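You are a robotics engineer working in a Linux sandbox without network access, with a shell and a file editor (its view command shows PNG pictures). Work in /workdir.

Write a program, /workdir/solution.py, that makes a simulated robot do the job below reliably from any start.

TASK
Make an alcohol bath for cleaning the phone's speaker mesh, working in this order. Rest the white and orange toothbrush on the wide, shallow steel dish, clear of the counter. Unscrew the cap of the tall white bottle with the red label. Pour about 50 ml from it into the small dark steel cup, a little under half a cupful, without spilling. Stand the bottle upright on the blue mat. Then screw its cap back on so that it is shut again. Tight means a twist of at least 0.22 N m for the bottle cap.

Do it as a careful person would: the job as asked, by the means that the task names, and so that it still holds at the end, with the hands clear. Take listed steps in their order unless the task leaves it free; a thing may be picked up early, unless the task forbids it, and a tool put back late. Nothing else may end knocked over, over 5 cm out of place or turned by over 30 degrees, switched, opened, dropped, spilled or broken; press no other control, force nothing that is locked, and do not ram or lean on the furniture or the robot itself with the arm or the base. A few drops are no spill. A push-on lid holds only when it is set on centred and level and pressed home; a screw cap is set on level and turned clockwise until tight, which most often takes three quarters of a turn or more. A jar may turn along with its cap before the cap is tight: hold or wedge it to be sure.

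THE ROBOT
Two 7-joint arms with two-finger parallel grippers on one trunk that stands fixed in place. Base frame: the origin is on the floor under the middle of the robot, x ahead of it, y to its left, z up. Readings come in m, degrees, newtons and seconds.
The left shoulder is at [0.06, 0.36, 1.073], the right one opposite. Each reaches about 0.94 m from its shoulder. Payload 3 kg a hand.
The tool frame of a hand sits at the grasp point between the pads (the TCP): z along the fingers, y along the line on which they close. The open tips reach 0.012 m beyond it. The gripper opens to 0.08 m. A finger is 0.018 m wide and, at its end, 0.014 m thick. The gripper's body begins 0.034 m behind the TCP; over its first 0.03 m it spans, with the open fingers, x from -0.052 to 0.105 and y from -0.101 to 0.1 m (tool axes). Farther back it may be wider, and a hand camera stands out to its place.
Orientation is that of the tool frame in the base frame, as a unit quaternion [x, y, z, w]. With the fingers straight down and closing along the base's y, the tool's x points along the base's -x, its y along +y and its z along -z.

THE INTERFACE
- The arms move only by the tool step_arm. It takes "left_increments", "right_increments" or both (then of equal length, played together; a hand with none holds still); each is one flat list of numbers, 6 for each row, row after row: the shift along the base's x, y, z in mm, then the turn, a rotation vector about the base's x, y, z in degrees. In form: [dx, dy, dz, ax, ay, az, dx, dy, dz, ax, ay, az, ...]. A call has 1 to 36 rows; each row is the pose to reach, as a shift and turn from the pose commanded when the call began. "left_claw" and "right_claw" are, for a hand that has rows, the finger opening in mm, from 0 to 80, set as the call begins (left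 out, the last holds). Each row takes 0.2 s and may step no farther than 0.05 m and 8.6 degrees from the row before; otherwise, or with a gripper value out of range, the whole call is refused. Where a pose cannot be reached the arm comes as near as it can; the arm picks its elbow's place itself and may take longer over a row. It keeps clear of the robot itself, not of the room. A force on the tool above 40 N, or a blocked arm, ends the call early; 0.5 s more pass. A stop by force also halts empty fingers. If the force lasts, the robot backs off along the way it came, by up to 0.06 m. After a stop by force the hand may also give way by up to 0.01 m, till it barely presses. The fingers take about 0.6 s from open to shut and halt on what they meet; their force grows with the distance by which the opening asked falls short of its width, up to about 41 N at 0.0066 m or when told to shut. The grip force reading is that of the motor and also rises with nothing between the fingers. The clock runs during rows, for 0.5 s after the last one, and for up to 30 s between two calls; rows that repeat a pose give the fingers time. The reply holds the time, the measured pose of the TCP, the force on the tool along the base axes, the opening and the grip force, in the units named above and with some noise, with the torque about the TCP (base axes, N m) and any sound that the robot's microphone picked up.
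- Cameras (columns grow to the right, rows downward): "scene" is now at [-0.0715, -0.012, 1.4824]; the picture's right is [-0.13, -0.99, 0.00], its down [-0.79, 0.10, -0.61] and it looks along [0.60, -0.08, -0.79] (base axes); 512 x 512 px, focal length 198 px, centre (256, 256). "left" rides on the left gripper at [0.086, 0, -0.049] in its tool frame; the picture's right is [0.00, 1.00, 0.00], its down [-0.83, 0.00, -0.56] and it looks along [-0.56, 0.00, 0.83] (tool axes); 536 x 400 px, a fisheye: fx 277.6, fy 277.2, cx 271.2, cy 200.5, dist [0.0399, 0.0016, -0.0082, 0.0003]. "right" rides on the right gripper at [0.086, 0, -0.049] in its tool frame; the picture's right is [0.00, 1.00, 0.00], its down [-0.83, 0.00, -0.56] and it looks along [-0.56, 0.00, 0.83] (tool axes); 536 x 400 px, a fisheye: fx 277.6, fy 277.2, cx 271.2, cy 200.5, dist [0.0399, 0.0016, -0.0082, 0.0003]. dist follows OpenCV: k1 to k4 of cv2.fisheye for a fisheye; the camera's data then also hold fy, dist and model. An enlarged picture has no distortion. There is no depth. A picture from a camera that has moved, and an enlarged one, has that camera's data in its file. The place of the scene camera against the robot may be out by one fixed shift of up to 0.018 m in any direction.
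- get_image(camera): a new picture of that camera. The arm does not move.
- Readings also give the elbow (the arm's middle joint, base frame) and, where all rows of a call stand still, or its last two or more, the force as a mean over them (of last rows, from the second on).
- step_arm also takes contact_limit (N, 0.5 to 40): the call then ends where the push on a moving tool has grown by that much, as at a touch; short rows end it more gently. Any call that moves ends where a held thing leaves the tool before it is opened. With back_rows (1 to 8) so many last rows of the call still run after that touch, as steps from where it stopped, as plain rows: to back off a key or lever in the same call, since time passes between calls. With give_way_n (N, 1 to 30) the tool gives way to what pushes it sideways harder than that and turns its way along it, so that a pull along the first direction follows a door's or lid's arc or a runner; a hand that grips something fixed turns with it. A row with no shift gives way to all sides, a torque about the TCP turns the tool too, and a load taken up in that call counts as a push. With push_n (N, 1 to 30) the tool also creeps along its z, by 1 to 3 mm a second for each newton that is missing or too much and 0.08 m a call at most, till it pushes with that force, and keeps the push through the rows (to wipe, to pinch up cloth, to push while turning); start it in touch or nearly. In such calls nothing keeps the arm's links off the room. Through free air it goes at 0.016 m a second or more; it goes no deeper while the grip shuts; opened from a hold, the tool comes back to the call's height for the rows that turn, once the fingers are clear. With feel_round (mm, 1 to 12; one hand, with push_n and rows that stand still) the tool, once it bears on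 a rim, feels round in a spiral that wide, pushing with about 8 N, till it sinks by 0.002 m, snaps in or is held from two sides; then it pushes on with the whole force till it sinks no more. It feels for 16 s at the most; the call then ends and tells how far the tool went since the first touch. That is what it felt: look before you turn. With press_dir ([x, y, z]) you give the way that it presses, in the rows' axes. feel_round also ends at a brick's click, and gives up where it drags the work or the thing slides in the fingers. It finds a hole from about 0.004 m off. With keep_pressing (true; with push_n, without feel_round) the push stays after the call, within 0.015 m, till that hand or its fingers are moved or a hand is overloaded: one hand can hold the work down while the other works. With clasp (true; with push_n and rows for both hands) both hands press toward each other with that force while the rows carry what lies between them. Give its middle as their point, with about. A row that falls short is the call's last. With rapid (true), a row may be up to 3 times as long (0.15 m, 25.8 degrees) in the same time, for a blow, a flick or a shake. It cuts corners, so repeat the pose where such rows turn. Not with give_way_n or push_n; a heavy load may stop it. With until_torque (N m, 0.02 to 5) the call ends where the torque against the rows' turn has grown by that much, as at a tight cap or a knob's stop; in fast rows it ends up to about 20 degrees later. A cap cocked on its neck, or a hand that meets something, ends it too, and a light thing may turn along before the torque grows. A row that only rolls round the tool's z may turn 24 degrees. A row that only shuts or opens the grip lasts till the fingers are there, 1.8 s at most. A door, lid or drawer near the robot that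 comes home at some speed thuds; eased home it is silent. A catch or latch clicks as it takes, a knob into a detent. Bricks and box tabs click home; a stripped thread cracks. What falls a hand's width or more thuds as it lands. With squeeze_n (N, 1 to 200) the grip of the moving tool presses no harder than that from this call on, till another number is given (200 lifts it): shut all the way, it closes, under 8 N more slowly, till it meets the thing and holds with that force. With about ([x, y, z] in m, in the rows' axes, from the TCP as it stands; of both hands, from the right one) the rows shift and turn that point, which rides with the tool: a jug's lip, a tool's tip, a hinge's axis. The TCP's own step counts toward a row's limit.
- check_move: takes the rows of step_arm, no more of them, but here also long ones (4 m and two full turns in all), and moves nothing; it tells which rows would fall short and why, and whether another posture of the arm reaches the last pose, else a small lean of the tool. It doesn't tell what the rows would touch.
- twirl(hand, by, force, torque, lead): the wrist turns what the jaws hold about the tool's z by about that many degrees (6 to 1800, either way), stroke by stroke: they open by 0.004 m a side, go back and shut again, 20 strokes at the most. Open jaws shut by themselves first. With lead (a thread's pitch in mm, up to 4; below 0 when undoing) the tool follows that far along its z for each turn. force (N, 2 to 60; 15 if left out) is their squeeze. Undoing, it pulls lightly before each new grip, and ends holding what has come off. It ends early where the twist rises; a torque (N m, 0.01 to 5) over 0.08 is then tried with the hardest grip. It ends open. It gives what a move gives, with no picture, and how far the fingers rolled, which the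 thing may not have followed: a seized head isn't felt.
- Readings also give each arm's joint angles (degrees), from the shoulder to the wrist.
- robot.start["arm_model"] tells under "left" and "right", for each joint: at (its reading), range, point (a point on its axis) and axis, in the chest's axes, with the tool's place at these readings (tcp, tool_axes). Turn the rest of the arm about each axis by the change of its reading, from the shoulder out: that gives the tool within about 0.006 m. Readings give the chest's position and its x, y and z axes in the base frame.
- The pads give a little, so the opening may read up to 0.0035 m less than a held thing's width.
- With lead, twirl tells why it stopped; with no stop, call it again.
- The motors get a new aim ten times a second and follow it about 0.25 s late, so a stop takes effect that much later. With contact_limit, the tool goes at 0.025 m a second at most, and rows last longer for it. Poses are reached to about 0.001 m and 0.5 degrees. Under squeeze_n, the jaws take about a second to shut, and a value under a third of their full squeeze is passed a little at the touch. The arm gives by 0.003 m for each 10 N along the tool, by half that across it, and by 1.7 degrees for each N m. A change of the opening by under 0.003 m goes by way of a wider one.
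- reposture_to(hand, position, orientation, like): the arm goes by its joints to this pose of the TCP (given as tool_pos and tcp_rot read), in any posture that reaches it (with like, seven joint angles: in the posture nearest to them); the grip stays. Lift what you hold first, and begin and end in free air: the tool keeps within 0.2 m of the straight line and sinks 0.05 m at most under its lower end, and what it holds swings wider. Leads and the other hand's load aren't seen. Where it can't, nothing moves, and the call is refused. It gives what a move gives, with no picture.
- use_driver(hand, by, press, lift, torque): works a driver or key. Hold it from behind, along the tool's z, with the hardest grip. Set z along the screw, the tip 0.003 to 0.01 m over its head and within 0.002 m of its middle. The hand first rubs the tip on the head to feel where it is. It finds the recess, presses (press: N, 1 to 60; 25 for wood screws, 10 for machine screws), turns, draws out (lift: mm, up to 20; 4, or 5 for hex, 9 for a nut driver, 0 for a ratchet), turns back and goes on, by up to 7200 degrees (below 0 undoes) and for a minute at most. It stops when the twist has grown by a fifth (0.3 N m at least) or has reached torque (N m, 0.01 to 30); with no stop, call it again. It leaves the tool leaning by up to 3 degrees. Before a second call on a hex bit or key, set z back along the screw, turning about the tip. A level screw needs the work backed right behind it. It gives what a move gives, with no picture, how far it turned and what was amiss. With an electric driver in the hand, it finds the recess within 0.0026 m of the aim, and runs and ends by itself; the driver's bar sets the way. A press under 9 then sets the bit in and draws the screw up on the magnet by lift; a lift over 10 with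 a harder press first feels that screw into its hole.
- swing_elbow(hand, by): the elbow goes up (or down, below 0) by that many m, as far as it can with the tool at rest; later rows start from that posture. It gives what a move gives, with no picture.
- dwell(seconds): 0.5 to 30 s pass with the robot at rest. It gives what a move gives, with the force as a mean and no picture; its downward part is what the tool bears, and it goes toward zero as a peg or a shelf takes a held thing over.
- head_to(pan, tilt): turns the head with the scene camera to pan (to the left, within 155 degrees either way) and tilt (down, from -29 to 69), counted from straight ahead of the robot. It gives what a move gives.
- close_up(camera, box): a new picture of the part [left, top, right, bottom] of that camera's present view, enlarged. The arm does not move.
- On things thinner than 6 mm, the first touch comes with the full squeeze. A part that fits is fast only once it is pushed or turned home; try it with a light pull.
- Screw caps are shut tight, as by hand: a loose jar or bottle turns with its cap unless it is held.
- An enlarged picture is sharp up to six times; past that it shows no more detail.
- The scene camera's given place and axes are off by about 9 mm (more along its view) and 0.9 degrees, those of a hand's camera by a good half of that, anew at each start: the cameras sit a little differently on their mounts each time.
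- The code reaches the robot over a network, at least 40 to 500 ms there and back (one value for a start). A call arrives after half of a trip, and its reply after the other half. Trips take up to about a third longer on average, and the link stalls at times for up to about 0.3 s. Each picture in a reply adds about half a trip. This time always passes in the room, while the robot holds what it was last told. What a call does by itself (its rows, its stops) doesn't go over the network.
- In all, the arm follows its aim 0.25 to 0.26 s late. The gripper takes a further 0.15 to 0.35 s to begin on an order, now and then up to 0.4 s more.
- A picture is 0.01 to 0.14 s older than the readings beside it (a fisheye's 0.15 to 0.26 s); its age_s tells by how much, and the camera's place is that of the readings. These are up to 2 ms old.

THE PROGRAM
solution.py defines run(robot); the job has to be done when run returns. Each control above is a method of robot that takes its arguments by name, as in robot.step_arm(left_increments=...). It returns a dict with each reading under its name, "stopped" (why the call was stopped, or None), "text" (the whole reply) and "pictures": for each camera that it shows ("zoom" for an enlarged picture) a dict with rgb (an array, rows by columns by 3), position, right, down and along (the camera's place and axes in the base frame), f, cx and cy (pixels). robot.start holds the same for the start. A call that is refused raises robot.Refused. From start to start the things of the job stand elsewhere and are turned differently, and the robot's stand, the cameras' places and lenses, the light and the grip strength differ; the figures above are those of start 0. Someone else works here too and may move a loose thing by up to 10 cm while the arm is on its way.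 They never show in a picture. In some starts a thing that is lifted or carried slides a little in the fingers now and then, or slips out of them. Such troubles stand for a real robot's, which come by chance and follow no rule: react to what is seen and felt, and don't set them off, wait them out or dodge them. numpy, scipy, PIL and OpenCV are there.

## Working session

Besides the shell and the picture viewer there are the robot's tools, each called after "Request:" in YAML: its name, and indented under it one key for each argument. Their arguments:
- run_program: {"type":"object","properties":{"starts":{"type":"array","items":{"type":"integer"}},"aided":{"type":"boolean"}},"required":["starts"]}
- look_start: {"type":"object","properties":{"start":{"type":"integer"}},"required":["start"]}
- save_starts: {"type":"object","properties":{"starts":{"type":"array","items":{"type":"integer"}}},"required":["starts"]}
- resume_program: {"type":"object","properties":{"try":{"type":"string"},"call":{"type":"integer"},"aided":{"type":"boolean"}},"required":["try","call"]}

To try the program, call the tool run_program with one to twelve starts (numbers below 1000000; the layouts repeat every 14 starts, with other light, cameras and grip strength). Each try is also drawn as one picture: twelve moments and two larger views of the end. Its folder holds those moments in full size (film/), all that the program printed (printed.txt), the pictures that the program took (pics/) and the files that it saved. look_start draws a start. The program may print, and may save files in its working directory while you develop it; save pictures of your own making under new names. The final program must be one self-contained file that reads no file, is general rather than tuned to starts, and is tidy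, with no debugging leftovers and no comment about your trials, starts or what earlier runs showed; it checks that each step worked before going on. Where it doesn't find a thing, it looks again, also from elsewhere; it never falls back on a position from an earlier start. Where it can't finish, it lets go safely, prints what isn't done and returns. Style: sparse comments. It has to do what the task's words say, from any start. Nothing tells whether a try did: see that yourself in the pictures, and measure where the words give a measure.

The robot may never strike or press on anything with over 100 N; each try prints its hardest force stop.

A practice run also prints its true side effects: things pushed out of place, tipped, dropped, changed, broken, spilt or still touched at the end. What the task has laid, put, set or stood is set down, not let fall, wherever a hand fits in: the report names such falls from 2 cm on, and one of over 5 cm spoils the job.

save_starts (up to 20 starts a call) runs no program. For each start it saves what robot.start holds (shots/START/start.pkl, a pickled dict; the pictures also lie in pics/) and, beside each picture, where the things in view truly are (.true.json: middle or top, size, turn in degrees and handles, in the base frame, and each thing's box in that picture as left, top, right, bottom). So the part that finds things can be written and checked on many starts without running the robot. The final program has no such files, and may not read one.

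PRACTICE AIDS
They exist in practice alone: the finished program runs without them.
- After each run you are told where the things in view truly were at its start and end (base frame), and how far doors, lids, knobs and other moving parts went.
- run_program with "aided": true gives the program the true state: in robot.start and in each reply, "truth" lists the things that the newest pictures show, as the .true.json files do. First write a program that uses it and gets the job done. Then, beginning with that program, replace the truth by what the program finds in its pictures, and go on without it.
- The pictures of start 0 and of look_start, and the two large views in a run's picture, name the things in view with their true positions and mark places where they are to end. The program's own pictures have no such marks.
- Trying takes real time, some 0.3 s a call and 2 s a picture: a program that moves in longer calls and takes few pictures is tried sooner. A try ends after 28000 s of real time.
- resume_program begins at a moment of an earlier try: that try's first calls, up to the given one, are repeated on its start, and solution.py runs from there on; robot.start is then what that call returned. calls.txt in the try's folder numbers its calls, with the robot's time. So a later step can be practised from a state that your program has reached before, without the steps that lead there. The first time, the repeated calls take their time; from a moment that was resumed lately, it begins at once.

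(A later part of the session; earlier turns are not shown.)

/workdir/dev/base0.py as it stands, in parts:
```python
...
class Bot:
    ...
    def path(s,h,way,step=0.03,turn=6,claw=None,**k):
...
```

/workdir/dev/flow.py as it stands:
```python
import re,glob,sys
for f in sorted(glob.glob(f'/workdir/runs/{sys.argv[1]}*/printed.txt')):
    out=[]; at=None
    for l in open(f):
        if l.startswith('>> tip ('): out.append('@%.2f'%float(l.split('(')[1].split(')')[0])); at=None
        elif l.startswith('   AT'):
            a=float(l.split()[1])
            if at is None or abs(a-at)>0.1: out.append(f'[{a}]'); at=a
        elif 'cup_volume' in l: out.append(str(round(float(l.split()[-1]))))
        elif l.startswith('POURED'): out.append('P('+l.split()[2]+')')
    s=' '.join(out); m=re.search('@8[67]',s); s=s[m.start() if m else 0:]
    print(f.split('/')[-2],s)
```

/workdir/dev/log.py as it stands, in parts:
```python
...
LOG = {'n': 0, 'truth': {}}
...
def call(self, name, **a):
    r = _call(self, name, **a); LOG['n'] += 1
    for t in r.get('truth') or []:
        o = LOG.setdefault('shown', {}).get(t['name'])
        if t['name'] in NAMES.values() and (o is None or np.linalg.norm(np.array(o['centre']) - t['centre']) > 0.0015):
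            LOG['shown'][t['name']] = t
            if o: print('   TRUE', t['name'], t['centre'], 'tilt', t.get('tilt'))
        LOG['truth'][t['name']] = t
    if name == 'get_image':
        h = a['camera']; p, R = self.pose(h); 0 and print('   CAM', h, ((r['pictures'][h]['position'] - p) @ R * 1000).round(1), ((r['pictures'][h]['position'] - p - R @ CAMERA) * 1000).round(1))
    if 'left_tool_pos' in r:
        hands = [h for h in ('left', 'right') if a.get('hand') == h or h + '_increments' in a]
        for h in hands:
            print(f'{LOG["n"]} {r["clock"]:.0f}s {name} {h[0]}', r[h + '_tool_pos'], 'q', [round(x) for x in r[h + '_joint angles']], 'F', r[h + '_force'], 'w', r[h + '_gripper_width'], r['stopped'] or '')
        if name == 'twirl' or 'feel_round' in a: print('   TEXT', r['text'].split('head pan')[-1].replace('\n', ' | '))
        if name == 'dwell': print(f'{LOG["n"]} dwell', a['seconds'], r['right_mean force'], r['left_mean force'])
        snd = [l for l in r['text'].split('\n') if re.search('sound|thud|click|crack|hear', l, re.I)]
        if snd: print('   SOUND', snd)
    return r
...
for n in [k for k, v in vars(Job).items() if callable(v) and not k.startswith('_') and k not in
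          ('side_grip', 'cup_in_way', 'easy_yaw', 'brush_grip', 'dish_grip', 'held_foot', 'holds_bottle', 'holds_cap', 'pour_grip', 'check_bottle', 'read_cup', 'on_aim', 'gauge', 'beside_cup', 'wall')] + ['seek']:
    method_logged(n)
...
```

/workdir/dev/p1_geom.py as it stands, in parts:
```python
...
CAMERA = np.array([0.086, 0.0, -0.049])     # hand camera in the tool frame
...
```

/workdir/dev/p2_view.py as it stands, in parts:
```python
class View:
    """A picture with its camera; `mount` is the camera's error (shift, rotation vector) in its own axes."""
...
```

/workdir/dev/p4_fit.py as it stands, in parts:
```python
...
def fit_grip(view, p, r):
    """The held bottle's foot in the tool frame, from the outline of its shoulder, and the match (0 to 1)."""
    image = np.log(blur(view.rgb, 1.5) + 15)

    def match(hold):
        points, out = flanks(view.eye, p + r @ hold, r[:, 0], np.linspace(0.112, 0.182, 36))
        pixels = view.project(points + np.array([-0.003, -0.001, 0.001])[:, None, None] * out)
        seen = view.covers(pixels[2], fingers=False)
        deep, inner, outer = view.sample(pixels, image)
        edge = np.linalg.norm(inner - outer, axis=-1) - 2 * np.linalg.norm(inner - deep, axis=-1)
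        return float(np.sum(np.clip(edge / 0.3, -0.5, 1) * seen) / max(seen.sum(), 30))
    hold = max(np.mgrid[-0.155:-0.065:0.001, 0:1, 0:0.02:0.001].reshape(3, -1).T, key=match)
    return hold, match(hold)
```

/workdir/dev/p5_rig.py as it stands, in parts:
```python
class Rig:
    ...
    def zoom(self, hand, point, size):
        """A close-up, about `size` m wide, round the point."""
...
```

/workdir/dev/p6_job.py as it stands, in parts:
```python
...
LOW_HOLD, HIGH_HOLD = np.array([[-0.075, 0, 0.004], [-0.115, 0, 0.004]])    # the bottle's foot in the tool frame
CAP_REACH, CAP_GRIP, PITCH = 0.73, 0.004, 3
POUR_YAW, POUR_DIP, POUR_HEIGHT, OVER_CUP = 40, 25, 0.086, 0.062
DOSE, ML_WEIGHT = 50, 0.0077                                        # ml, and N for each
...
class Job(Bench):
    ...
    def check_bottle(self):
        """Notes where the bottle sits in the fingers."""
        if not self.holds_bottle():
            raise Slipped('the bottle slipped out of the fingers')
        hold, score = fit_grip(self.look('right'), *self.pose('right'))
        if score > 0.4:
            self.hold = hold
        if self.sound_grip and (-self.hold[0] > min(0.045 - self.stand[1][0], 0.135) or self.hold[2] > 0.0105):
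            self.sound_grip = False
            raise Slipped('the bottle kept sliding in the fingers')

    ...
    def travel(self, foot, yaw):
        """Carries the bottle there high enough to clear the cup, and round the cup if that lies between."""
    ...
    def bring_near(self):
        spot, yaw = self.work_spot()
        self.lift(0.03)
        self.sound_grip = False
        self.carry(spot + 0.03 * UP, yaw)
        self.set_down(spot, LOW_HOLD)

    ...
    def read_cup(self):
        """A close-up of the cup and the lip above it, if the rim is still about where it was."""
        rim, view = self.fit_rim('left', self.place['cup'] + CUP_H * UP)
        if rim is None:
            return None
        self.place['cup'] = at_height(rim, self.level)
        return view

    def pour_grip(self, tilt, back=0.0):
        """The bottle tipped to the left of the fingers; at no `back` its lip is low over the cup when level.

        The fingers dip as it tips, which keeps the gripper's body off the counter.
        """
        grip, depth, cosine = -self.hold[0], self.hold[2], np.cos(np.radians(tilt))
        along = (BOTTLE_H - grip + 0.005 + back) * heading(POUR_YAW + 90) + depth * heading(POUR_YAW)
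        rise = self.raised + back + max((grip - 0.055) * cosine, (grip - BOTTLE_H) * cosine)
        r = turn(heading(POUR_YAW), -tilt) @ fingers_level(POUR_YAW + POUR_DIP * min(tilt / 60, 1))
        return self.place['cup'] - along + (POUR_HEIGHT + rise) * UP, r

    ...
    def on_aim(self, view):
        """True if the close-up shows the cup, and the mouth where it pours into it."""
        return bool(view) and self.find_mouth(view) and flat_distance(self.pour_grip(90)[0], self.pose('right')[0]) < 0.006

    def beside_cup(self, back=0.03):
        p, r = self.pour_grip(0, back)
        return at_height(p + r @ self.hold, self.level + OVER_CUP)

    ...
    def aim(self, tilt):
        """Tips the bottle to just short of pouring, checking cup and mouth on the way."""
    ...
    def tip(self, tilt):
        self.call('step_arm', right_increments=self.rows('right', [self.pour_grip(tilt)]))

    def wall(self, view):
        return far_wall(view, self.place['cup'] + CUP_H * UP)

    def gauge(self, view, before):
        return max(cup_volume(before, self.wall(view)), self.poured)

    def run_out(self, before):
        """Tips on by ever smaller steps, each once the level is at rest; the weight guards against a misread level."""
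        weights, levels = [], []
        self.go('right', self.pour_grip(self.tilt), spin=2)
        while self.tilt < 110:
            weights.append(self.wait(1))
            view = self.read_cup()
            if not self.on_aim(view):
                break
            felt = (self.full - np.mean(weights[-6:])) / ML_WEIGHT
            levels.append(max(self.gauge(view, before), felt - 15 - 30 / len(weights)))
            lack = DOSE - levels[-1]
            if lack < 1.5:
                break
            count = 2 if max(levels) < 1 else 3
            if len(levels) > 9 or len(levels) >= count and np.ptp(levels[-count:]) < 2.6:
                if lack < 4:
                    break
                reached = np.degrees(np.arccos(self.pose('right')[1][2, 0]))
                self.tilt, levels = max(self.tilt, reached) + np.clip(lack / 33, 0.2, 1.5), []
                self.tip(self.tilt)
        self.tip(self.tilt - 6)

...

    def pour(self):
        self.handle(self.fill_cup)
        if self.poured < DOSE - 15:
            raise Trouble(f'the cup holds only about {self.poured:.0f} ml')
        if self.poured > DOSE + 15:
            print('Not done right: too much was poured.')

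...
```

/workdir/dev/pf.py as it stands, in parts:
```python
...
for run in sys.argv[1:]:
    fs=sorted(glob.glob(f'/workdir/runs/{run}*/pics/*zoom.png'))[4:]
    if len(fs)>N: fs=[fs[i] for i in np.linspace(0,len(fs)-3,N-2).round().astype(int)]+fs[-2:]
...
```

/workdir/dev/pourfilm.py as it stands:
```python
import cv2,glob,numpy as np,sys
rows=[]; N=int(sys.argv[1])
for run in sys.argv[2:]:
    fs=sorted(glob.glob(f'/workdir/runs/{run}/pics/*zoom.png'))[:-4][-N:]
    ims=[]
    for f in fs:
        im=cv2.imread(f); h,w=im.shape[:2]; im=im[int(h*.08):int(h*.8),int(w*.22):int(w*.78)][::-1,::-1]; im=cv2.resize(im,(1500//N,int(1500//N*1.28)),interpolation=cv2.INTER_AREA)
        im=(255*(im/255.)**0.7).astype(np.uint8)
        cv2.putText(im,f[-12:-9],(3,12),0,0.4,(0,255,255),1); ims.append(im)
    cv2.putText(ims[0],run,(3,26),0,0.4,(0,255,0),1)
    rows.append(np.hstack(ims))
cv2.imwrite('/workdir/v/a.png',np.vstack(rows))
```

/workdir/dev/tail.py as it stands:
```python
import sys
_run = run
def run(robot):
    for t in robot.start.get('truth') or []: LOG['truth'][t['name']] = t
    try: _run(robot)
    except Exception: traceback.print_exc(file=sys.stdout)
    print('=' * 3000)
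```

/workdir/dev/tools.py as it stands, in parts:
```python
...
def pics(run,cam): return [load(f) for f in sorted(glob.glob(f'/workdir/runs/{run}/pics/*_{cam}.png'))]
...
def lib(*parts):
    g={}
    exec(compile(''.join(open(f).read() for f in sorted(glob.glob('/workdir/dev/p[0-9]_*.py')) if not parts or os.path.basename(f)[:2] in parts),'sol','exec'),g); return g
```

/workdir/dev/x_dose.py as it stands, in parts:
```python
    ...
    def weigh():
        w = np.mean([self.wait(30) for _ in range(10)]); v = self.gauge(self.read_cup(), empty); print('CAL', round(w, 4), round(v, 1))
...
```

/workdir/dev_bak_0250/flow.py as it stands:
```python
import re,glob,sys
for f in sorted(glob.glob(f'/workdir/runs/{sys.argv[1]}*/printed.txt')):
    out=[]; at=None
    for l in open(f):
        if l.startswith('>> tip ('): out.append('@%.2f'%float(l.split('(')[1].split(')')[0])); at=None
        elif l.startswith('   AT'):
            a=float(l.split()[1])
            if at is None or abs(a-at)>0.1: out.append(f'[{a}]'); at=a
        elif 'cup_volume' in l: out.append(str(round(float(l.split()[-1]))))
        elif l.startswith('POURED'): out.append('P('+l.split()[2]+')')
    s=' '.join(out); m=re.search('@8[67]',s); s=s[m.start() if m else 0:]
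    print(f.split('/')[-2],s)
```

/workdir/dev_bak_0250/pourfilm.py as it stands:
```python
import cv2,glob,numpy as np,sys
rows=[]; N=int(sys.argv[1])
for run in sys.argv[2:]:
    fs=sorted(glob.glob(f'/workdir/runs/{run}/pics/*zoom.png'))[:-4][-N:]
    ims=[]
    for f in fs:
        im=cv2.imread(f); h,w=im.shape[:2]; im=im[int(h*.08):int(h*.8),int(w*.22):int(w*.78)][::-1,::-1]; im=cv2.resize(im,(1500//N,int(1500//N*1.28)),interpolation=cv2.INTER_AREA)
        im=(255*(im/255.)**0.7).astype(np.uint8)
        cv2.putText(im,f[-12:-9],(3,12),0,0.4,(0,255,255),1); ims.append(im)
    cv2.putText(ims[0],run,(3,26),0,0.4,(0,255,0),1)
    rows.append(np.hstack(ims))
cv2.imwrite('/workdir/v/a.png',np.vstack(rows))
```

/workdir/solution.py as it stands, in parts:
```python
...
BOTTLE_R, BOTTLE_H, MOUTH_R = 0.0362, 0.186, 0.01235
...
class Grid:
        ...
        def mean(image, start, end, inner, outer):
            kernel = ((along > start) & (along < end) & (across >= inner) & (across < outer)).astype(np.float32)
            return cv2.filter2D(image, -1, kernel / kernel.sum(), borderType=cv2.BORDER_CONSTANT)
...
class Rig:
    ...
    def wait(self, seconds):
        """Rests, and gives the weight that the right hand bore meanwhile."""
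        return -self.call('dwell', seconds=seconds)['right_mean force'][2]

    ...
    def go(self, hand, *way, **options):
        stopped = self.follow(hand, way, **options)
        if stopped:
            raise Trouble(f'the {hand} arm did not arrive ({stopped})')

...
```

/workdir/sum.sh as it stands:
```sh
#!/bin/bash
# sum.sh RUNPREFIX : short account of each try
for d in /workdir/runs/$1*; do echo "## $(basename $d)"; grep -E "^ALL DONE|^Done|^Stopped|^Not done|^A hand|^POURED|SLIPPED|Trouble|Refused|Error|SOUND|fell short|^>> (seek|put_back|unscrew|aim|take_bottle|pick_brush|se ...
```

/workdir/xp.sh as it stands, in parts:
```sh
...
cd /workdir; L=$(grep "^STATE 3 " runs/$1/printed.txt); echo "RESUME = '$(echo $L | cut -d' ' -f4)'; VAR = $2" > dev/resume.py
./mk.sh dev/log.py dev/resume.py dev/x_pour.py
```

```bash
cd /workdir && python3 - <<'EOF'
import cv2,glob,numpy as np
fs=['025_start103/pics/071','020_start109/pics/115','020_start108/pics/081','020_start108/pics/076','020_start108/pics/123','025_start101/pics/124']
import os
for r in ['025_start103','020_start109']: print(sorted(os.path.basename(f)[:3] for f in glob.glob(f'runs/{r}/pics/*right.png')))
EOF
```

```text
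['000', '003', '007', '010', '014', '017', '049', '051', '053', '056', '058', '061', '063', '065', '072', '074', '077', '079', '081', '084', '114', '116', '119', '121', '123', '125', '128', '130', '132', '134', '140', '142', '146', '148', '216', '218', '223', '226', '228', '230', '232', '234', '237', '239', '241', '243']
['000', '003', '007', '010', '014', '017', '047', '049', '051', '053', '056', '058', '060', '063', '069', '072', '075', '077', '108', '110', '113', '115', '118', '120', '123', '125', '134', '136', '139', '141', '143', '145', '148', '150', '152', '154', '160', '162', '165', '167', '170', '253', '255', '260', '262', '265', '267', '269', '271', '273', '275', '278', '280']
```

```bash
cd /workdir && python3 - <<'EOF'
import cv2,glob,numpy as np
fs=['025_start103/pics/074','020_start109/pics/110','020_start108/pics/081','020_start108/pics/076','020_start108/pics/123','020_start110/pics/226']
ims=[cv2.imread(f'runs/{f}_right.png') for f in fs]
cv2.imwrite('v/a.png',np.vstack([np.hstack(ims[:3]),np.hstack(ims[3:])]))
EOF
cat dev/tools.py
```

```text
import json,glob,cv2,numpy as np,os,re,sys,time
np.set_printoptions(precision=4,suppress=True,linewidth=200)
def load(f):
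    d=json.load(open(f[:-4]+'.json')); d={k:(np.array(v) if isinstance(v,list) else v) for k,v in d.items()}
    d['rgb']=cv2.imread(f)[:,:,::-1].copy(); return d
def pics(run,cam): return [load(f) for f in sorted(glob.glob(f'/workdir/runs/{run}/pics/*_{cam}.png'))]
def truth(s):
    T={}
    for c in ['scene','left','right']:
        for t in json.load(open(f'/workdir/shots/{s%14}/pics/000_{c}.true.json'))['things']: T[t['name']]=t
    return T
def lib(*parts):
    g={}
    exec(compile(''.join(open(f).read() for f in sorted(glob.glob('/workdir/dev/p[0-9]_*.py')) if not parts or os.path.basename(f)[:2] in parts),'sol','exec'),g); return g
```

View /workdir/v/a.png

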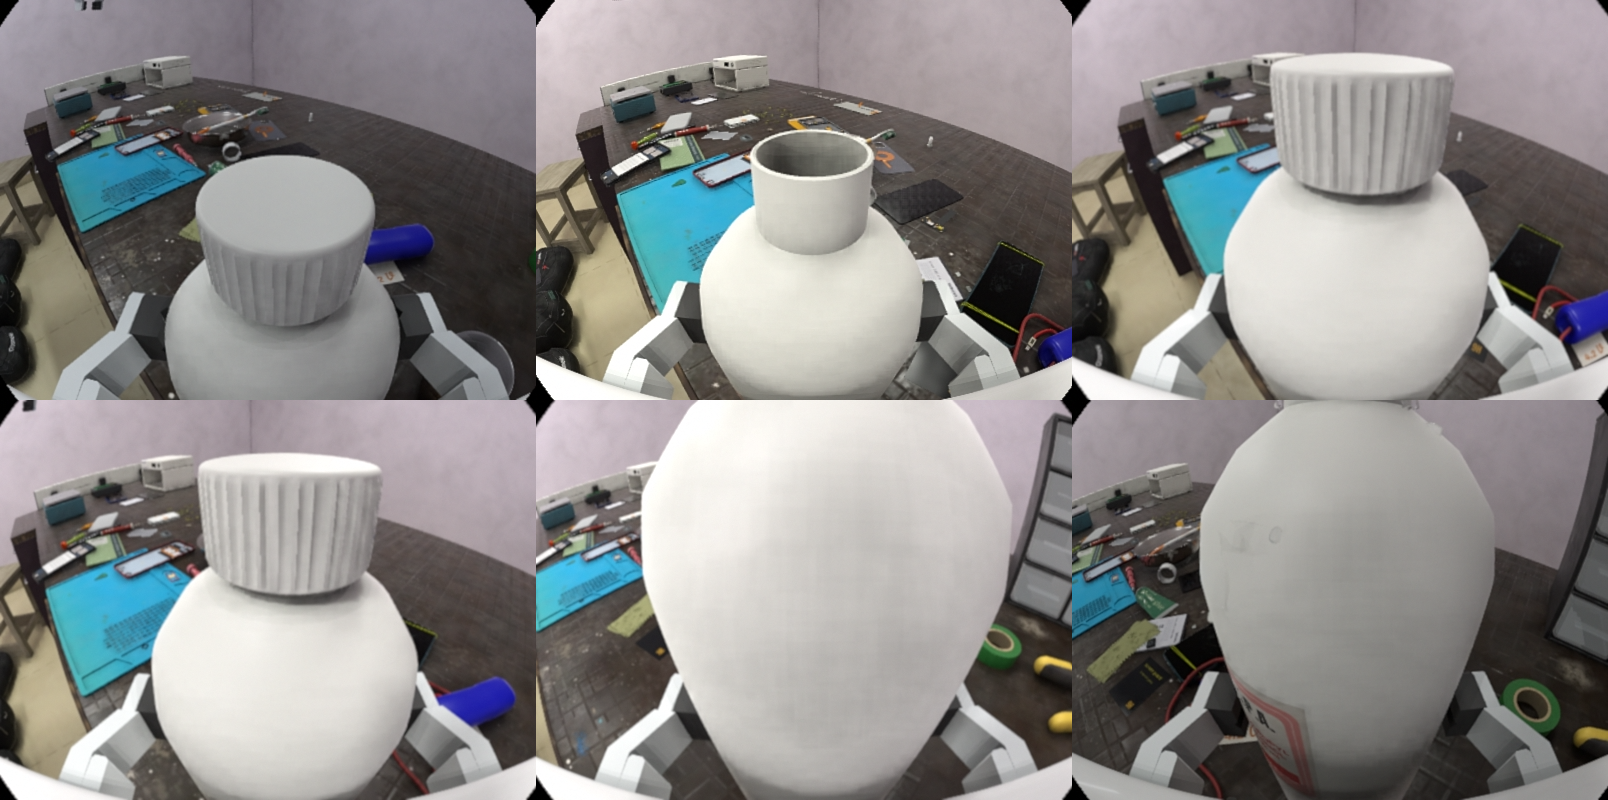

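```bash
cd /workdir && python3 - <<'EOF'
s=open('dev/p4_fit.py').read()
s=s.replace("""    hold = max(np.mgrid[-0.155:-0.065:0.001, 0:1, 0:0.02:0.001].reshape(3, -1).T, key=match)
    return hold, match(hold)
""","""    hold = max(np.mgrid[-155:-65:2, -2:3, 0:20:2].reshape(3, -1).T / 1000, key=match)
    hold = max(hold + np.mgrid[-4:5:2, -2:3, -4:5:2].reshape(3, -1).T / 2000, key=match)
    return hold * [1, 0, 1], match(hold)
""")
open('dev/p4_fit.py','w').write(s)
EOF
cat > dev/t11.py <<'EOF'
import sys; sys.path.insert(0,'dev')
from tools import *
g=lib('p1','p2','p3','p4'); globals().update(g)
for run in sys.argv[1:]:
  txt=open(f'runs/{run}/printed.txt').read()
  m=re.findall(r'calibrate \(\[(.*?)\]',txt); mount=np.array(m[-1].split(),float)
  P=[d for d in pics(run,'right') if abs(d['along'][2])<0.7]
  keep=[]
  for d in P:
    if not keep or np.linalg.norm(keep[-1]['position']-d['position'])>0.002: keep.append(d)
    else: keep[-1]=d
  out=[]
  for d in keep[1:]:
    v=View(d,'right',mount); A=np.column_stack([d[k] for k in ('right','down','along')]); C=np.array([[0,1,0],[-0.829,0,-0.559],[-0.559,0,0.829]]).T
    r=A@C.T; p=d['position']-r@CAMERA
    t=time.time(); h,s=fit_grip(v,p,r); out.append(f'{-h[0]*1000:.0f}/{h[2]*1000:.0f}/{s:.2f}')
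  print(run,' '.join(out),round(time.time()-t,2))
  print('   true',' '.join(f'{float(a)*1000:.0f}/{float(b)*1000:.0f}' for a,b in re.findall(r'GRIP \S+ true (\S+) depth \S+ true (\S+)',txt)))
EOF
python3 dev/t11.py 020_start108 020_start109 020_start110 025_start101 025_start103 018_start25 018_start13 018_start22 2>&1 | grep -v Warn
```

```text
020_start108 71/0/0.34 114/4/0.74 114/4/0.73 74/8/0.86 75/7/0.89 75/7/0.88 75/7/0.95 75/7/0.95 75/9/0.68 75/7/0.94 75/7/0.88 75/7/0.90 75/7/0.88 75/7/0.89 75/7/0.91 0.47
   true 114/4 115/4 75/6 75/6 75/7 75/7 75/7 75/7 75/7 75/7 75/7 76/7 75/6 75/6
020_start109 133/0/0.29 74/4/0.78 75/4/0.89 124/5/0.78 124/5/0.85 125/5/0.85 125/4/0.64 75/1/0.92 74/3/0.89 75/3/0.82 75/3/0.84 75/2/0.91 75/3/0.91 75/1/0.89 75/2/0.90 75/3/0.85 75/1/0.84 75/1/0.85 76/1/0.84 75/1/0.91 0.47
   true 75/4 75/3 125/5 126/5 126/5 126/6 76/2 76/2 76/2 76/2 76/2 76/2 76/2 76/2 76/2 76/2 76/2 77/3 76/2
020_start110 108/0/0.31 76/4/0.80 76/4/0.88 77/7/0.86 75/9/0.84 75/9/0.84 75/9/0.78 76/8/0.88 75/9/0.89 76/7/0.76 76/13/0.88 82/16/0.86 82/16/0.91 82/15/0.94 82/16/0.95 75/2/0.86 75/2/0.86 75/2/0.90 0.48
   true 75/5 76/5 76/7 76/8 76/8 76/8 75/8 76/7 76/8 76/13 82/15 82/15 82/15 82/15 76/3 75/2 76/3
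025_start101 99/4/0.12 74/3/0.92 74/3/0.93 74/2/0.95 80/3/0.92 79/4/0.87 79/4/0.85 79/4/0.86 79/4/0.86 79/3/0.89 82/3/0.88 82/3/0.87 82/3/0.89 87/3/0.76 87/3/0.76 94/3/0.77 0.69
   true 75/4 75/3 76/2 80/3 80/4 80/4 80/3 80/3 80/3 82/3 83/3 83/3 87/3 88/3 95/4
025_start103 115/1/0.28 135/4/0.43 134/3/0.45 134/3/0.45 76/4/0.80 74/4/0.94 74/4/0.93 76/3/0.91 75/4/0.94 75/4/0.93 74/3/0.77 75/4/0.91 75/4/0.91 75/4/0.94 75/4/0.89 79/4/0.92 79/4/0.93 0.48
   true 136/3 136/3 136/2 75/3 76/4 76/4 75/4 76/3 76/4 76/3 76/4 76/4 75/4 76/4 80/4 79/3
018_start25 136/0/0.33 75/5/0.80 75/5/0.88 75/6/0.90 75/7/0.90 75/7/0.88 75/7/0.85 75/7/0.88 75/7/0.88 75/8/0.82 75/7/0.89 75/7/0.85 75/7/0.88 75/7/0.88 75/7/0.84 75/7/0.89 0.48
   true 75/6 74/6 75/7 75/8 76/7 75/7 75/7 75/7 75/7 75/8 76/7 76/7 76/7 76/7 75/8
018_start13 107/14/0.25 90/4/0.67 89/7/0.66 75/4/0.84 75/5/0.94 75/5/0.93 75/4/0.91 74/4/0.88 76/9/0.39 75/4/0.88 75/4/0.91 76/3/0.92 75/4/0.73 76/3/0.75 75/4/0.75 0.48
   true 90/6 90/7 75/6 76/5 76/6 76/5 75/6 76/5 76/5 76/5 75/5 75/5 76/5 76/6 76/5
018_start22 117/16/0.19 117/7/0.57 116/7/0.67 77/3/0.88 76/3/0.92 76/3/0.90 76/3/0.89 77/3/0.83 76/3/0.90 76/3/0.91 76/3/0.92 77/3/0.77 76/3/0.79 0.48
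   true 116/7 116/7 76/3 76/4 75/4 75/4 76/4 75/4 76/3 75/3 75/4 76/3 75/3
```

```bash
cd /workdir && python3 - <<'EOF'
s=open('dev/p6_job.py').read()
s=s.replace("= 40, 25, 0.086, 0.062","= 40, 20, 0.092, 0.062")
s=s.replace("(BOTTLE_H - grip + 0.005 + back)","(BOTTLE_H - grip - 0.004 + back)")
s=s.replace("max((grip - 0.055) * cosine,","max((grip - 0.06) * cosine,")
s=s.replace("if score > 0.4:\n            self.hold = hold","if score > 0.38:\n            self.hold = hold")
old=s[s.index("    def run_out("):s.index("    def pour(self)")]
new='''    def weigh(self, seconds):
        """The millilitres that the bottle has lost."""
        return (self.full - self.wait(seconds)) / ML_WEIGHT

    def run_out(self, before):
        """Pours one helping and tips back; True if the bottle had stopped running by itself."""
        felt, levels, spent = [], [], False
        self.go('right', self.pour_grip(self.tilt), spin=2)
        while not spent and self.tilt < 110:
            felt.append(self.weigh(1))
            view = self.read_cup()
            if not self.on_aim(view):
                break
            levels.append(max(self.gauge(view, before), np.mean(felt[-6:]) - 15 - 50 / len(felt)))
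            if levels[-1] > DOSE - 1.5:
                break
            if len(levels) > 1 and max(levels) < 1:
                self.tilt, levels = self.tilt + 1.2, []
                self.tip(self.tilt)
            spent = len(levels) > 7 or len(levels) > 2 and np.ptp(levels[-3:]) < 2.6
        self.tip(self.tilt - 6)
        return spent

    def measure(self, before):
        """Notes the amount in the cup from its settled level, unless the bottle's weight says otherwise."""
        felt, view = self.weigh(8), self.read_cup()
        seen = self.gauge(view, before) if view else np.inf
        if seen > DOSE - 4 or abs(seen - felt) > 25:
            felt = (self.weigh(30) + self.weigh(30)) / 2
            seen = seen if abs(seen - felt) < 15 else felt
        self.poured = seen
        return view

    def fill_cup(self):
        if self.stand[1] is HIGH_HOLD:
            self.bring_near()
        self.travel(self.beside_cup(), POUR_YAW)
        dry = float(np.interp(self.wait(5), [2.6, 5], [81, 40]))
        self.tilt, view = max(self.tilt, dry), None
        for _ in range(16):
            if not self.on_aim(view):
                before = self.wall(self.aim(dry))
            self.full = self.full or (self.wait(30) + self.wait(30)) / 2
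            spent = self.run_out(before)
            view = self.measure(before)
            if self.poured > DOSE - 4:
                return
            if spent:
                self.tilt += np.clip((DOSE - self.poured) / 25, 0.3, 0.9)

'''
s=s.replace(old,new)
open('dev/p6_job.py','w').write(s)
s=open('dev/log.py').read()
s=s.replace("""print(f'{LOG["n"]} {r["clock"]:.0f}s {name}""","""print(f'{LOG["n"]} {r["clock"]:.0f}s R{time.time() - T0:.0f} {name}""").replace("LOG = {","T0 = time.time()\nLOG = {",1)
s=s.replace("'beside_cup', 'wall')","'beside_cup', 'wall', 'weigh', 'find_mouth')")
open('dev/log.py','w').write(s)
EOF
cat > mk.sh <<'EOF'
#!/bin/bash
cd /workdir; cat dev/p[0-9]_*.py "$@" > solution.py; [ $# -gt 0 ] && sed -i "s/^        self.poured = seen$/        print('POURED', round(seen, 1), round(felt, 1), round(self.full, 2), round(self.tilt, 2))\n&/" solution.py; python3 -c "import ast;ast.parse(open('solution.py').read())"; wc -l solution.py
EOF
sed -i "s/^    s=' '.join(out)/    s=' '.join(out).replace(') ',')\\\\n      ')/" dev/flow.py
./mk.sh dev/log.py dev/tail.py; grep -c "'POURED'" solution.py
```

```text
1424 solution.py
1
```

Request:
run_program:
  starts: [111,112,113,114]
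  aided: true

```text
start 111: the program ran to its end; ended at 635 s after 262 calls; force stops 0; side effects: none; picture: runs/026_start111/film.png
truly, at the start (base frame, m): toothbrush middle [0.456, 0.033, 0.809], turned -113.0 degrees; steel parts dish middle [0.75, 0.11, 0.821], turned -90.0 degrees; alcohol bottle middle [0.495, -0.188, 0.893], turned 132.0 degrees; steel rinse cup middle [0.521, -0.449, 0.826], turned 175.0 degrees; silicone repair mat middle [0.528, 0.137, 0.802], turned -90.0 degrees; bottle cap middle [0.495, -0.188, 0.98], turned 132.0 degrees; battery pack middle [0.676, -0.326, 0.815], turned -37.0 degrees; red lead middle [0.626, -0.298, 0.805]; sim tray middle [0.621, 0.136, 0.803], turned -100.0 degrees; pry pick middle [0.521, 0.243, 0.802], turned -80.0 degrees; pink screwdriver middle [0.648, 0.068, 0.806], turned 83.0 degrees; main board middle [0.5, -0.53, 0.801], turned -78.0 degrees; pink swivel cap middle [0.655, 0.123, 0.808], turned to -0.0 degrees (shut 0.0, open 360.0); short lead middle [0.682, -0.283, 0.803]; phone back cover middle [0.63, 0.223, 0.808], turned 94.0 degrees
truly, at the end (base frame, m): toothbrush middle [0.774, 0.092, 0.835], turned 160.0 degrees; steel parts dish middle [0.75, 0.11, 0.821], turned -90.0 degrees; alcohol bottle middle [0.528, 0.137, 0.895], turned 149.0 degrees; steel rinse cup middle [0.521, -0.449, 0.826], turned 175.0 degrees; silicone repair mat middle [0.528, 0.137, 0.802], turned -90.0 degrees; bottle cap middle [0.528, 0.137, 0.982], turned 125.0 degrees; sim tray middle [0.621, 0.136, 0.803], turned -100.0 degrees; pink screwdriver middle [0.648, 0.068, 0.806], turned 83.0 degrees; sim card middle [0.621, 0.137, 0.803], turned -101.0 degrees; pink swivel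 cap middle [0.655, 0.123, 0.808], turned to 0.0 degrees (shut 0.0, open 360.0); glue tube middle [0.658, -0.049, 0.809], turned -165.0 degrees; pry pick middle [0.521, 0.243, 0.802], turned -80.0 degrees; tape roll middle [0.708, 0.004, 0.816], turned -31.0 degrees; phone back cover middle [0.63, 0.223, 0.808], turned 94.0 degrees; microfibre cloth middle [0.588, -0.124, 0.805]; old battery middle [0.64, -0.132, 0.802], turned -124.0 degrees
truly, parts that move: pink swivel cap turns from 0 (shut) to 360 (open) degrees: -0 at the start, -0 to -0 on the way, 0 at the end
===========================================================================================================================================================================================================================================================================================================================================================================================================================================================================================================================================================================================================================================================================================================================================================================================================================================================================================================================================================================================================================================================================================================================================================================================================================================================================================================================================================================================================================================================================================================================================================================================================================================================================================================================================================================================================================================================================================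========================================================================================================================================================================================================================================================================================================================================================================================================================================================================================================================================================================================================================================================================================================

start 112: the program ran to its end; ended at 704 s after 270 calls; force stops 0; side effects: none; picture: runs/026_start112/film.png
truly, at the start (base frame, m): toothbrush middle [0.556, 0.033, 0.809], turned -113.0 degrees; steel parts dish middle [0.85, 0.11, 0.821], turned -90.0 degrees; alcohol bottle middle [0.545, -0.196, 0.893], turned -27.0 degrees; steel rinse cup middle [0.573, -0.346, 0.826], turned -151.0 degrees; silicone repair mat middle [0.628, 0.137, 0.802], turned -90.0 degrees; bottle cap middle [0.545, -0.196, 0.98], turned -27.0 degrees; pry pick middle [0.621, 0.243, 0.802], turned -80.0 degrees; sim tray middle [0.721, 0.136, 0.803], turned -100.0 degrees; phone back cover middle [0.73, 0.223, 0.808], turned 94.0 degrees; pink swivel cap middle [0.755, 0.123, 0.808], turned to -0.0 degrees (shut 0.0, open 360.0); main board middle [0.6, -0.53, 0.801], turned -78.0 degrees; pink screwdriver middle [0.748, 0.068, 0.806], turned 83.0 degrees; red lead middle [0.726, -0.298, 0.805]; black wrapper middle [0.687, -0.199, 0.8]; battery pack middle [0.776, -0.326, 0.815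], turned -37.0 degrees; tape roll middle [0.808, 0.004, 0.816], turned -31.0 degrees
truly, at the end (base frame, m): toothbrush middle [0.885, 0.095, 0.838], turned 164.0 degrees; steel parts dish middle [0.85, 0.11, 0.821], turned -90.0 degrees; alcohol bottle middle [0.626, 0.135, 0.895], turned -2.0 degrees; steel rinse cup middle [0.573, -0.346, 0.826], turned -151.0 degrees; silicone repair mat middle [0.628, 0.137, 0.802], turned -90.0 degrees; bottle cap middle [0.626, 0.135, 0.982], turned -27.0 degrees; sim tray middle [0.721, 0.136, 0.803], turned -100.0 degrees; pink screwdriver middle [0.748, 0.068, 0.806], turned 83.0 degrees; sim card middle [0.721, 0.137, 0.803], turned -101.0 degrees; pink swivel cap middle [0.755, 0.123, 0.808], turned to -0.0 degrees (shut 0.0, open 360.0); glue tube middle [0.758, -0.049, 0.809], turned -165.0 degrees; pry pick middle [0.621, 0.243, 0.802], turned -80.0 degrees; tape roll middle [0.808, 0.004, 0.816], turned -31.0 degrees; phone back cover middle [0.73, 0.224, 0.808], turned 94.0 degrees; microfibre cloth middle [0.688, -0.124, 0.805]; old battery middle [0.74, -0.132, 0.802], turned -124.0 degrees
truly, parts that move: pink swivel cap turns from 0 (shut) to 360 (open) degrees: -0 at the start, -0 to -0 on the way, -0 at the end
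================================================================================================================================================================================================================================================================================================================================================================================================================================================================================================================================================================================================================================================================================================================================================================================================================================================================================================================================================================================================================================================================================================================================================================================================================================================================================================================================================================================================================================================================================================================================================================================================================================================================================================================================================================================================================================================================================================================================================================================================================================================================================================================================================================================================================================================================================================================================================================================================================================================================================================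===================================================================================================

start 113: the program ran to its end; ended at 623 s after 246 calls; force stops 0; side effects: none; picture: runs/026_start113/film.png
truly, at the start (base frame, m): toothbrush middle [0.506, 0.033, 0.809], turned -113.0 degrees; steel parts dish middle [0.8, 0.11, 0.821], turned -90.0 degrees; alcohol bottle middle [0.487, -0.173, 0.893], turned -174.0 degrees; steel rinse cup middle [0.53, -0.338, 0.826], turned 124.0 degrees; silicone repair mat middle [0.578, 0.137, 0.802], turned -90.0 degrees; bottle cap middle [0.487, -0.173, 0.98], turned -174.0 degrees; sim tray middle [0.671, 0.136, 0.803], turned -100.0 degrees; pry pick middle [0.571, 0.243, 0.802], turned -80.0 degrees; pink swivel cap middle [0.705, 0.123, 0.808], turned to -0.0 degrees (shut 0.0, open 360.0); pink screwdriver middle [0.698, 0.068, 0.806], turned 83.0 degrees; phone back cover middle [0.68, 0.223, 0.808], turned 94.0 degrees; tape roll middle [0.758, 0.004, 0.816], turned -31.0 degrees; glue tube middle [0.708, -0.049, 0.809], turned -165.0 degrees; opened phone middle [0.519, 0.39, 0.811], turned -80.0 degrees; used display pouch middle [0.618, 0.387, 0.806], turned 169.0 degrees; microfibre cloth middle [0.637, -0.125, 0.805]
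truly, at the end (base frame, m): toothbrush middle [0.829, 0.097, 0.836], turned 164.0 degrees; steel parts dish middle [0.8, 0.11, 0.821], turned -90.0 degrees; alcohol bottle middle [0.572, 0.135, 0.895], turned -158.0 degrees; steel rinse cup middle [0.53, -0.338, 0.826], turned 124.0 degrees; silicone repair mat middle [0.578, 0.137, 0.802], turned -90.0 degrees; bottle cap middle [0.572, 0.135, 0.982], turned 154.0 degrees; sim tray middle [0.671, 0.136, 0.803], turned -100.0 degrees; pink screwdriver middle [0.698, 0.068, 0.807], turned 83.0 degrees; sim card middle [0.671, 0.137, 0.803], turned -101.0 degrees; pink swivel cap middle [0.705, 0.123, 0.808], turned to -0.0 degrees (shut 0.0, open 360.0); glue tube middle [0.708, -0.049, 0.809], turned -165.0 degrees; pry pick middle [0.571, 0.243, 0.802], turned -80.0 degrees; tape roll middle [0.758, 0.004, 0.816], turned -31.0 degrees; phone back cover middle [0.68, 0.223, 0.808], turned 94.0 degrees; microfibre cloth middle [0.637, -0.125, 0.805]; opened phone middle [0.519, 0.39, 0.81], turned -80.0 degrees
truly, parts that move: pink swivel cap turns from 0 (shut) to 360 (open) degrees: -0 at the start, -0 to -0 on the way, -0 at the end
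================================================================================================================================================================================================================================================================================================================================================================================================================================================================================================================================================================================================================================================================================================================================================================================================================================================================================================================================================================================================================================================================================================================================================================================================================================================================================================================================================================================================================================================================================================================================================================================================================================================================================================================================================================================================================================================================================================================================================================================================================================================================================================================================================================================================================================================================================================================================================================================================================================================================================================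===================================================================================================

start 114: the program ran to its end; ended at 670 s after 268 calls; force stops 0; side effects: none; picture: runs/026_start114/film.png
truly, at the start (base frame, m): toothbrush middle [0.506, 0.033, 0.809], turned -113.0 degrees; steel parts dish middle [0.8, 0.11, 0.821], turned -90.0 degrees; alcohol bottle middle [0.519, -0.372, 0.893], turned 136.0 degrees; steel rinse cup middle [0.679, -0.454, 0.826], turned -33.0 degrees; silicone repair mat middle [0.578, 0.137, 0.802], turned -90.0 degrees; bottle cap middle [0.519, -0.372, 0.98], turned 136.0 degrees; main board middle [0.55, -0.53, 0.801], turned -78.0 degrees; red lead middle [0.676, -0.298, 0.805]
truly, at the end (base frame, m): toothbrush middle [0.826, 0.1, 0.835], turned 165.0 degrees; steel parts dish middle [0.8, 0.11, 0.821], turned -90.0 degrees; alcohol bottle middle [0.575, 0.136, 0.895], turned 171.0 degrees; steel rinse cup middle [0.679, -0.454, 0.826], turned -32.0 degrees; silicone repair mat middle [0.578, 0.137, 0.802], turned -90.0 degrees; bottle cap middle [0.575, 0.136, 0.982], turned 151.0 degrees; sim tray middle [0.671, 0.136, 0.803], turned -99.0 degrees; sim card middle [0.671, 0.137, 0.803], turned -101.0 degrees; pink screwdriver middle [0.698, 0.068, 0.806], turned 83.0 degrees; pink swivel cap middle [0.705, 0.123, 0.808], turned to -0.0 degrees (shut 0.0, open 360.0); glue tube middle [0.708, -0.049, 0.809], turned -165.0 degrees; pry pick middle [0.571, 0.243, 0.802], turned -80.0 degrees; tape roll middle [0.758, 0.004, 0.816], turned -31.0 degrees; phone back cover middle [0.68, 0.223, 0.808], turned 94.0 degrees; microfibre cloth middle [0.638, -0.124, 0.805];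 old battery middle [0.69, -0.132, 0.802], turned -124.0 degrees
truly, parts that move: pink swivel cap turns from 0 (shut) to 360 (open) degrees: -0 at the start, -0 to -0 on the way, -0 at the end; second left small parts cabinet drawer slides from 0 (shut) to 125 (open) mm: 0 at the start, 0 to 0 on the way, 0 at the end; third left small parts cabinet drawer slides from 0 (shut) to 125 (open) mm: 0 at the start, 0 to 0 on the way, 0 at the end
===========================================================================================================================================================================================================================================================================================================================================================================================================================================================================================================================================================================================================================================================================================================================================================================================================================================================================================================================================================================================================================================================================================================================================================================================================================================================================================================================================================================================================================================================================================================================================================================================================================================================================================================================================================================================================================================================================================================================================================================================================================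========================================================================================================================================================================================================================================================================================================================================================================================================================================================================================================================================================================
```

```bash
cd /workdir; python3 dev/flow.py 026; ./sum.sh 026; grep -E "^[0-9]+ [0-9]+s R" runs/026_start112/printed.txt | awk '{print $1,$2,$3}' | awk 'NR%8==0' | tr '\n' ';'; python3 dev/pourfilm.py 20 026_start111 026_start112 026_start113 026_start114
```

```text
026_start111 @87.00 [86.83] 0 0 @88.20 [88.28] 9 15 29 15 42 38 36 [88.14] 27 @82.20 [82.68] 29 P(26.6)
      [88.71] 31 33 35 36 36 @83.05 [83.18] 36 P(24.0)
      [89.26] 42 41 44 42 50 @83.61 [83.97] 51 P(42.2)
026_start112 @87.00 [87.19] 0 0 @88.20 [88.18] 0 8 10 10 @82.20 [82.2] 2 P(6.5)
      [89.17] 9 29 32 35 37 38 39 @83.10 [83.28] 41 P(37.7)
      [89.22] 42 41 41 @83.47 [83.8] 41 P(46.8)
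      [89.62] 41 42 41 @83.81 [83.95] 39 P(35.1)
      [89.71] 45 48 49 @84.15 [84.3] 50 P(48.7)
026_start113 @87.00 [87.03] 0 0 @88.20 [88.45] 13 24 33 28 22 21 19 36 @82.20 [82.19] 35 P(26.0)
      [88.68] 41 43 47 48 48 @82.81 [82.95] 48 P(42.2)
026_start114 @87.00 [86.76] 0 0 @88.20 [88.28] 3 12 10 13 16 11 19 22 @82.20 [82.67] 17 P(20.8)
      [88.47] 16 22 19 23 26 23 @83.10 [83.7] 26 P(36.4)
      [89.58] 35 43 41 50 @84.00 [84.26] 51 P(45.5)
## 026_start111
pick_brush;put_brush;take_bottle;unscrew; -441.0 off;aim (81.0000);POURED 28.7 26.6 2.41 88.2;POURED 36.0 24.0 2.41 89.05;POURED 50.8 42.2 2.41 89.61;seat_cap; sank; 222.0 tight;Done: the cup holds about 51 ml.;
76/75 
## 026_start112
pick_brush;put_brush;take_bottle;unscrew; -451.0 off;aim (81.0000);POURED 2.3 6.5 2.42 88.2;POURED 40.9 37.7 2.42 89.1;POURED 41.5 46.8 2.42 89.47;POURED 41.5 35.1 2.42 89.81;POURED 49.6 48.7 2.42 90.15;seat_cap; 252.0 tight;Done: the cup holds about 50 ml.;
114/116 75/75 
## 026_start113
pick_brush;put_brush;take_bottle;unscrew; -441.0 off;aim (81.0000);POURED 34.7 26.0 2.4 88.2;POURED 47.7 42.2 2.4 88.81;seat_cap; sank; 232.0 tight;Done: the cup holds about 48 ml.;
115/116 75/75 
## 026_start114
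pick_brush;put_brush;take_bottle;unscrew; -441.0 off;aim (81.0000);POURED 17.4 20.8 2.41 88.2;POURED 26.3 36.4 2.41 89.1;POURED 51.4 45.5 2.41 90.0;seat_cap; sank; 233.0 tight;Done: the cup holds about 51 ml.;
75/75 83/83 
14 20s R47;30 54s R134;39 77s R176;61 112s R253;76 145s R325;87 215s R502;110 269s R660;138 364s R965;188 437s R1773;226 569s R2363;247 623s R2543;257 648s R2643;267 698s R2802;
```

View /workdir/v/a.png

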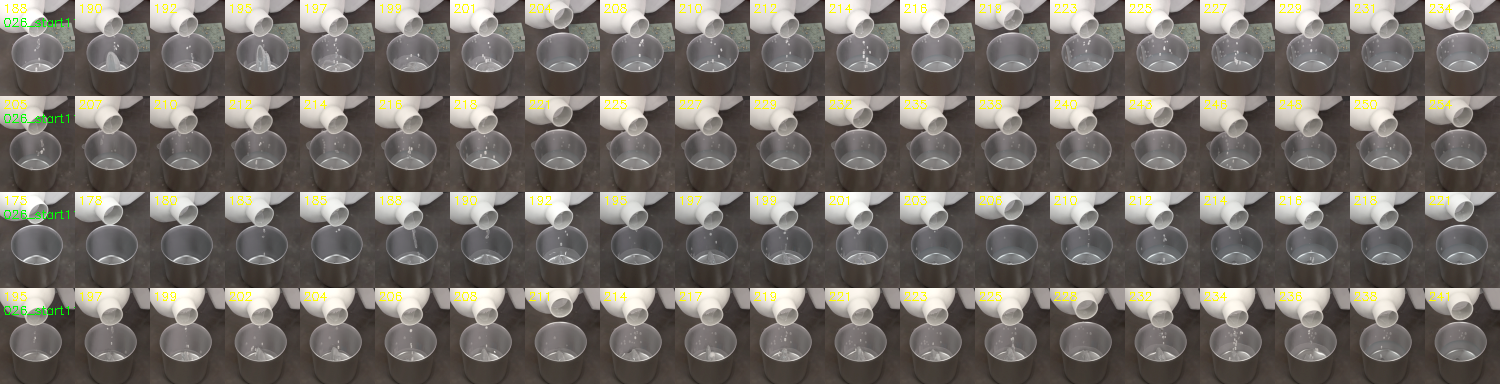

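```bash
cd /workdir && cat > dev/cups.py <<'EOF'
import cv2,glob,numpy as np,sys
ims=[]
for d in sorted(glob.glob(f'/workdir/runs/{sys.argv[1]}_*')):
    fs=sorted(glob.glob(d+'/pics/*zoom.png'))
    if len(fs)<8: continue
    im=cv2.imread(fs[-5]); h,w=im.shape[:2]
    im=cv2.resize((255*(im[:int(h*.8),int(w*.1):int(w*.9)]/255.)**0.7).astype(np.uint8)[::-1,::-1],(330,330),interpolation=cv2.INTER_AREA)
    cv2.putText(im,d.split('_')[-1],(3,322),0,0.5,(0,255,255),1); ims.append(im)
while len(ims)%4: ims.append(ims[0]*0)
cv2.imwrite('/workdir/v/a.png',np.vstack([np.hstack(ims[i:i+4]) for i in range(0,len(ims),4)]))
EOF
python3 dev/cups.py 026
```

```text
(no output)
```

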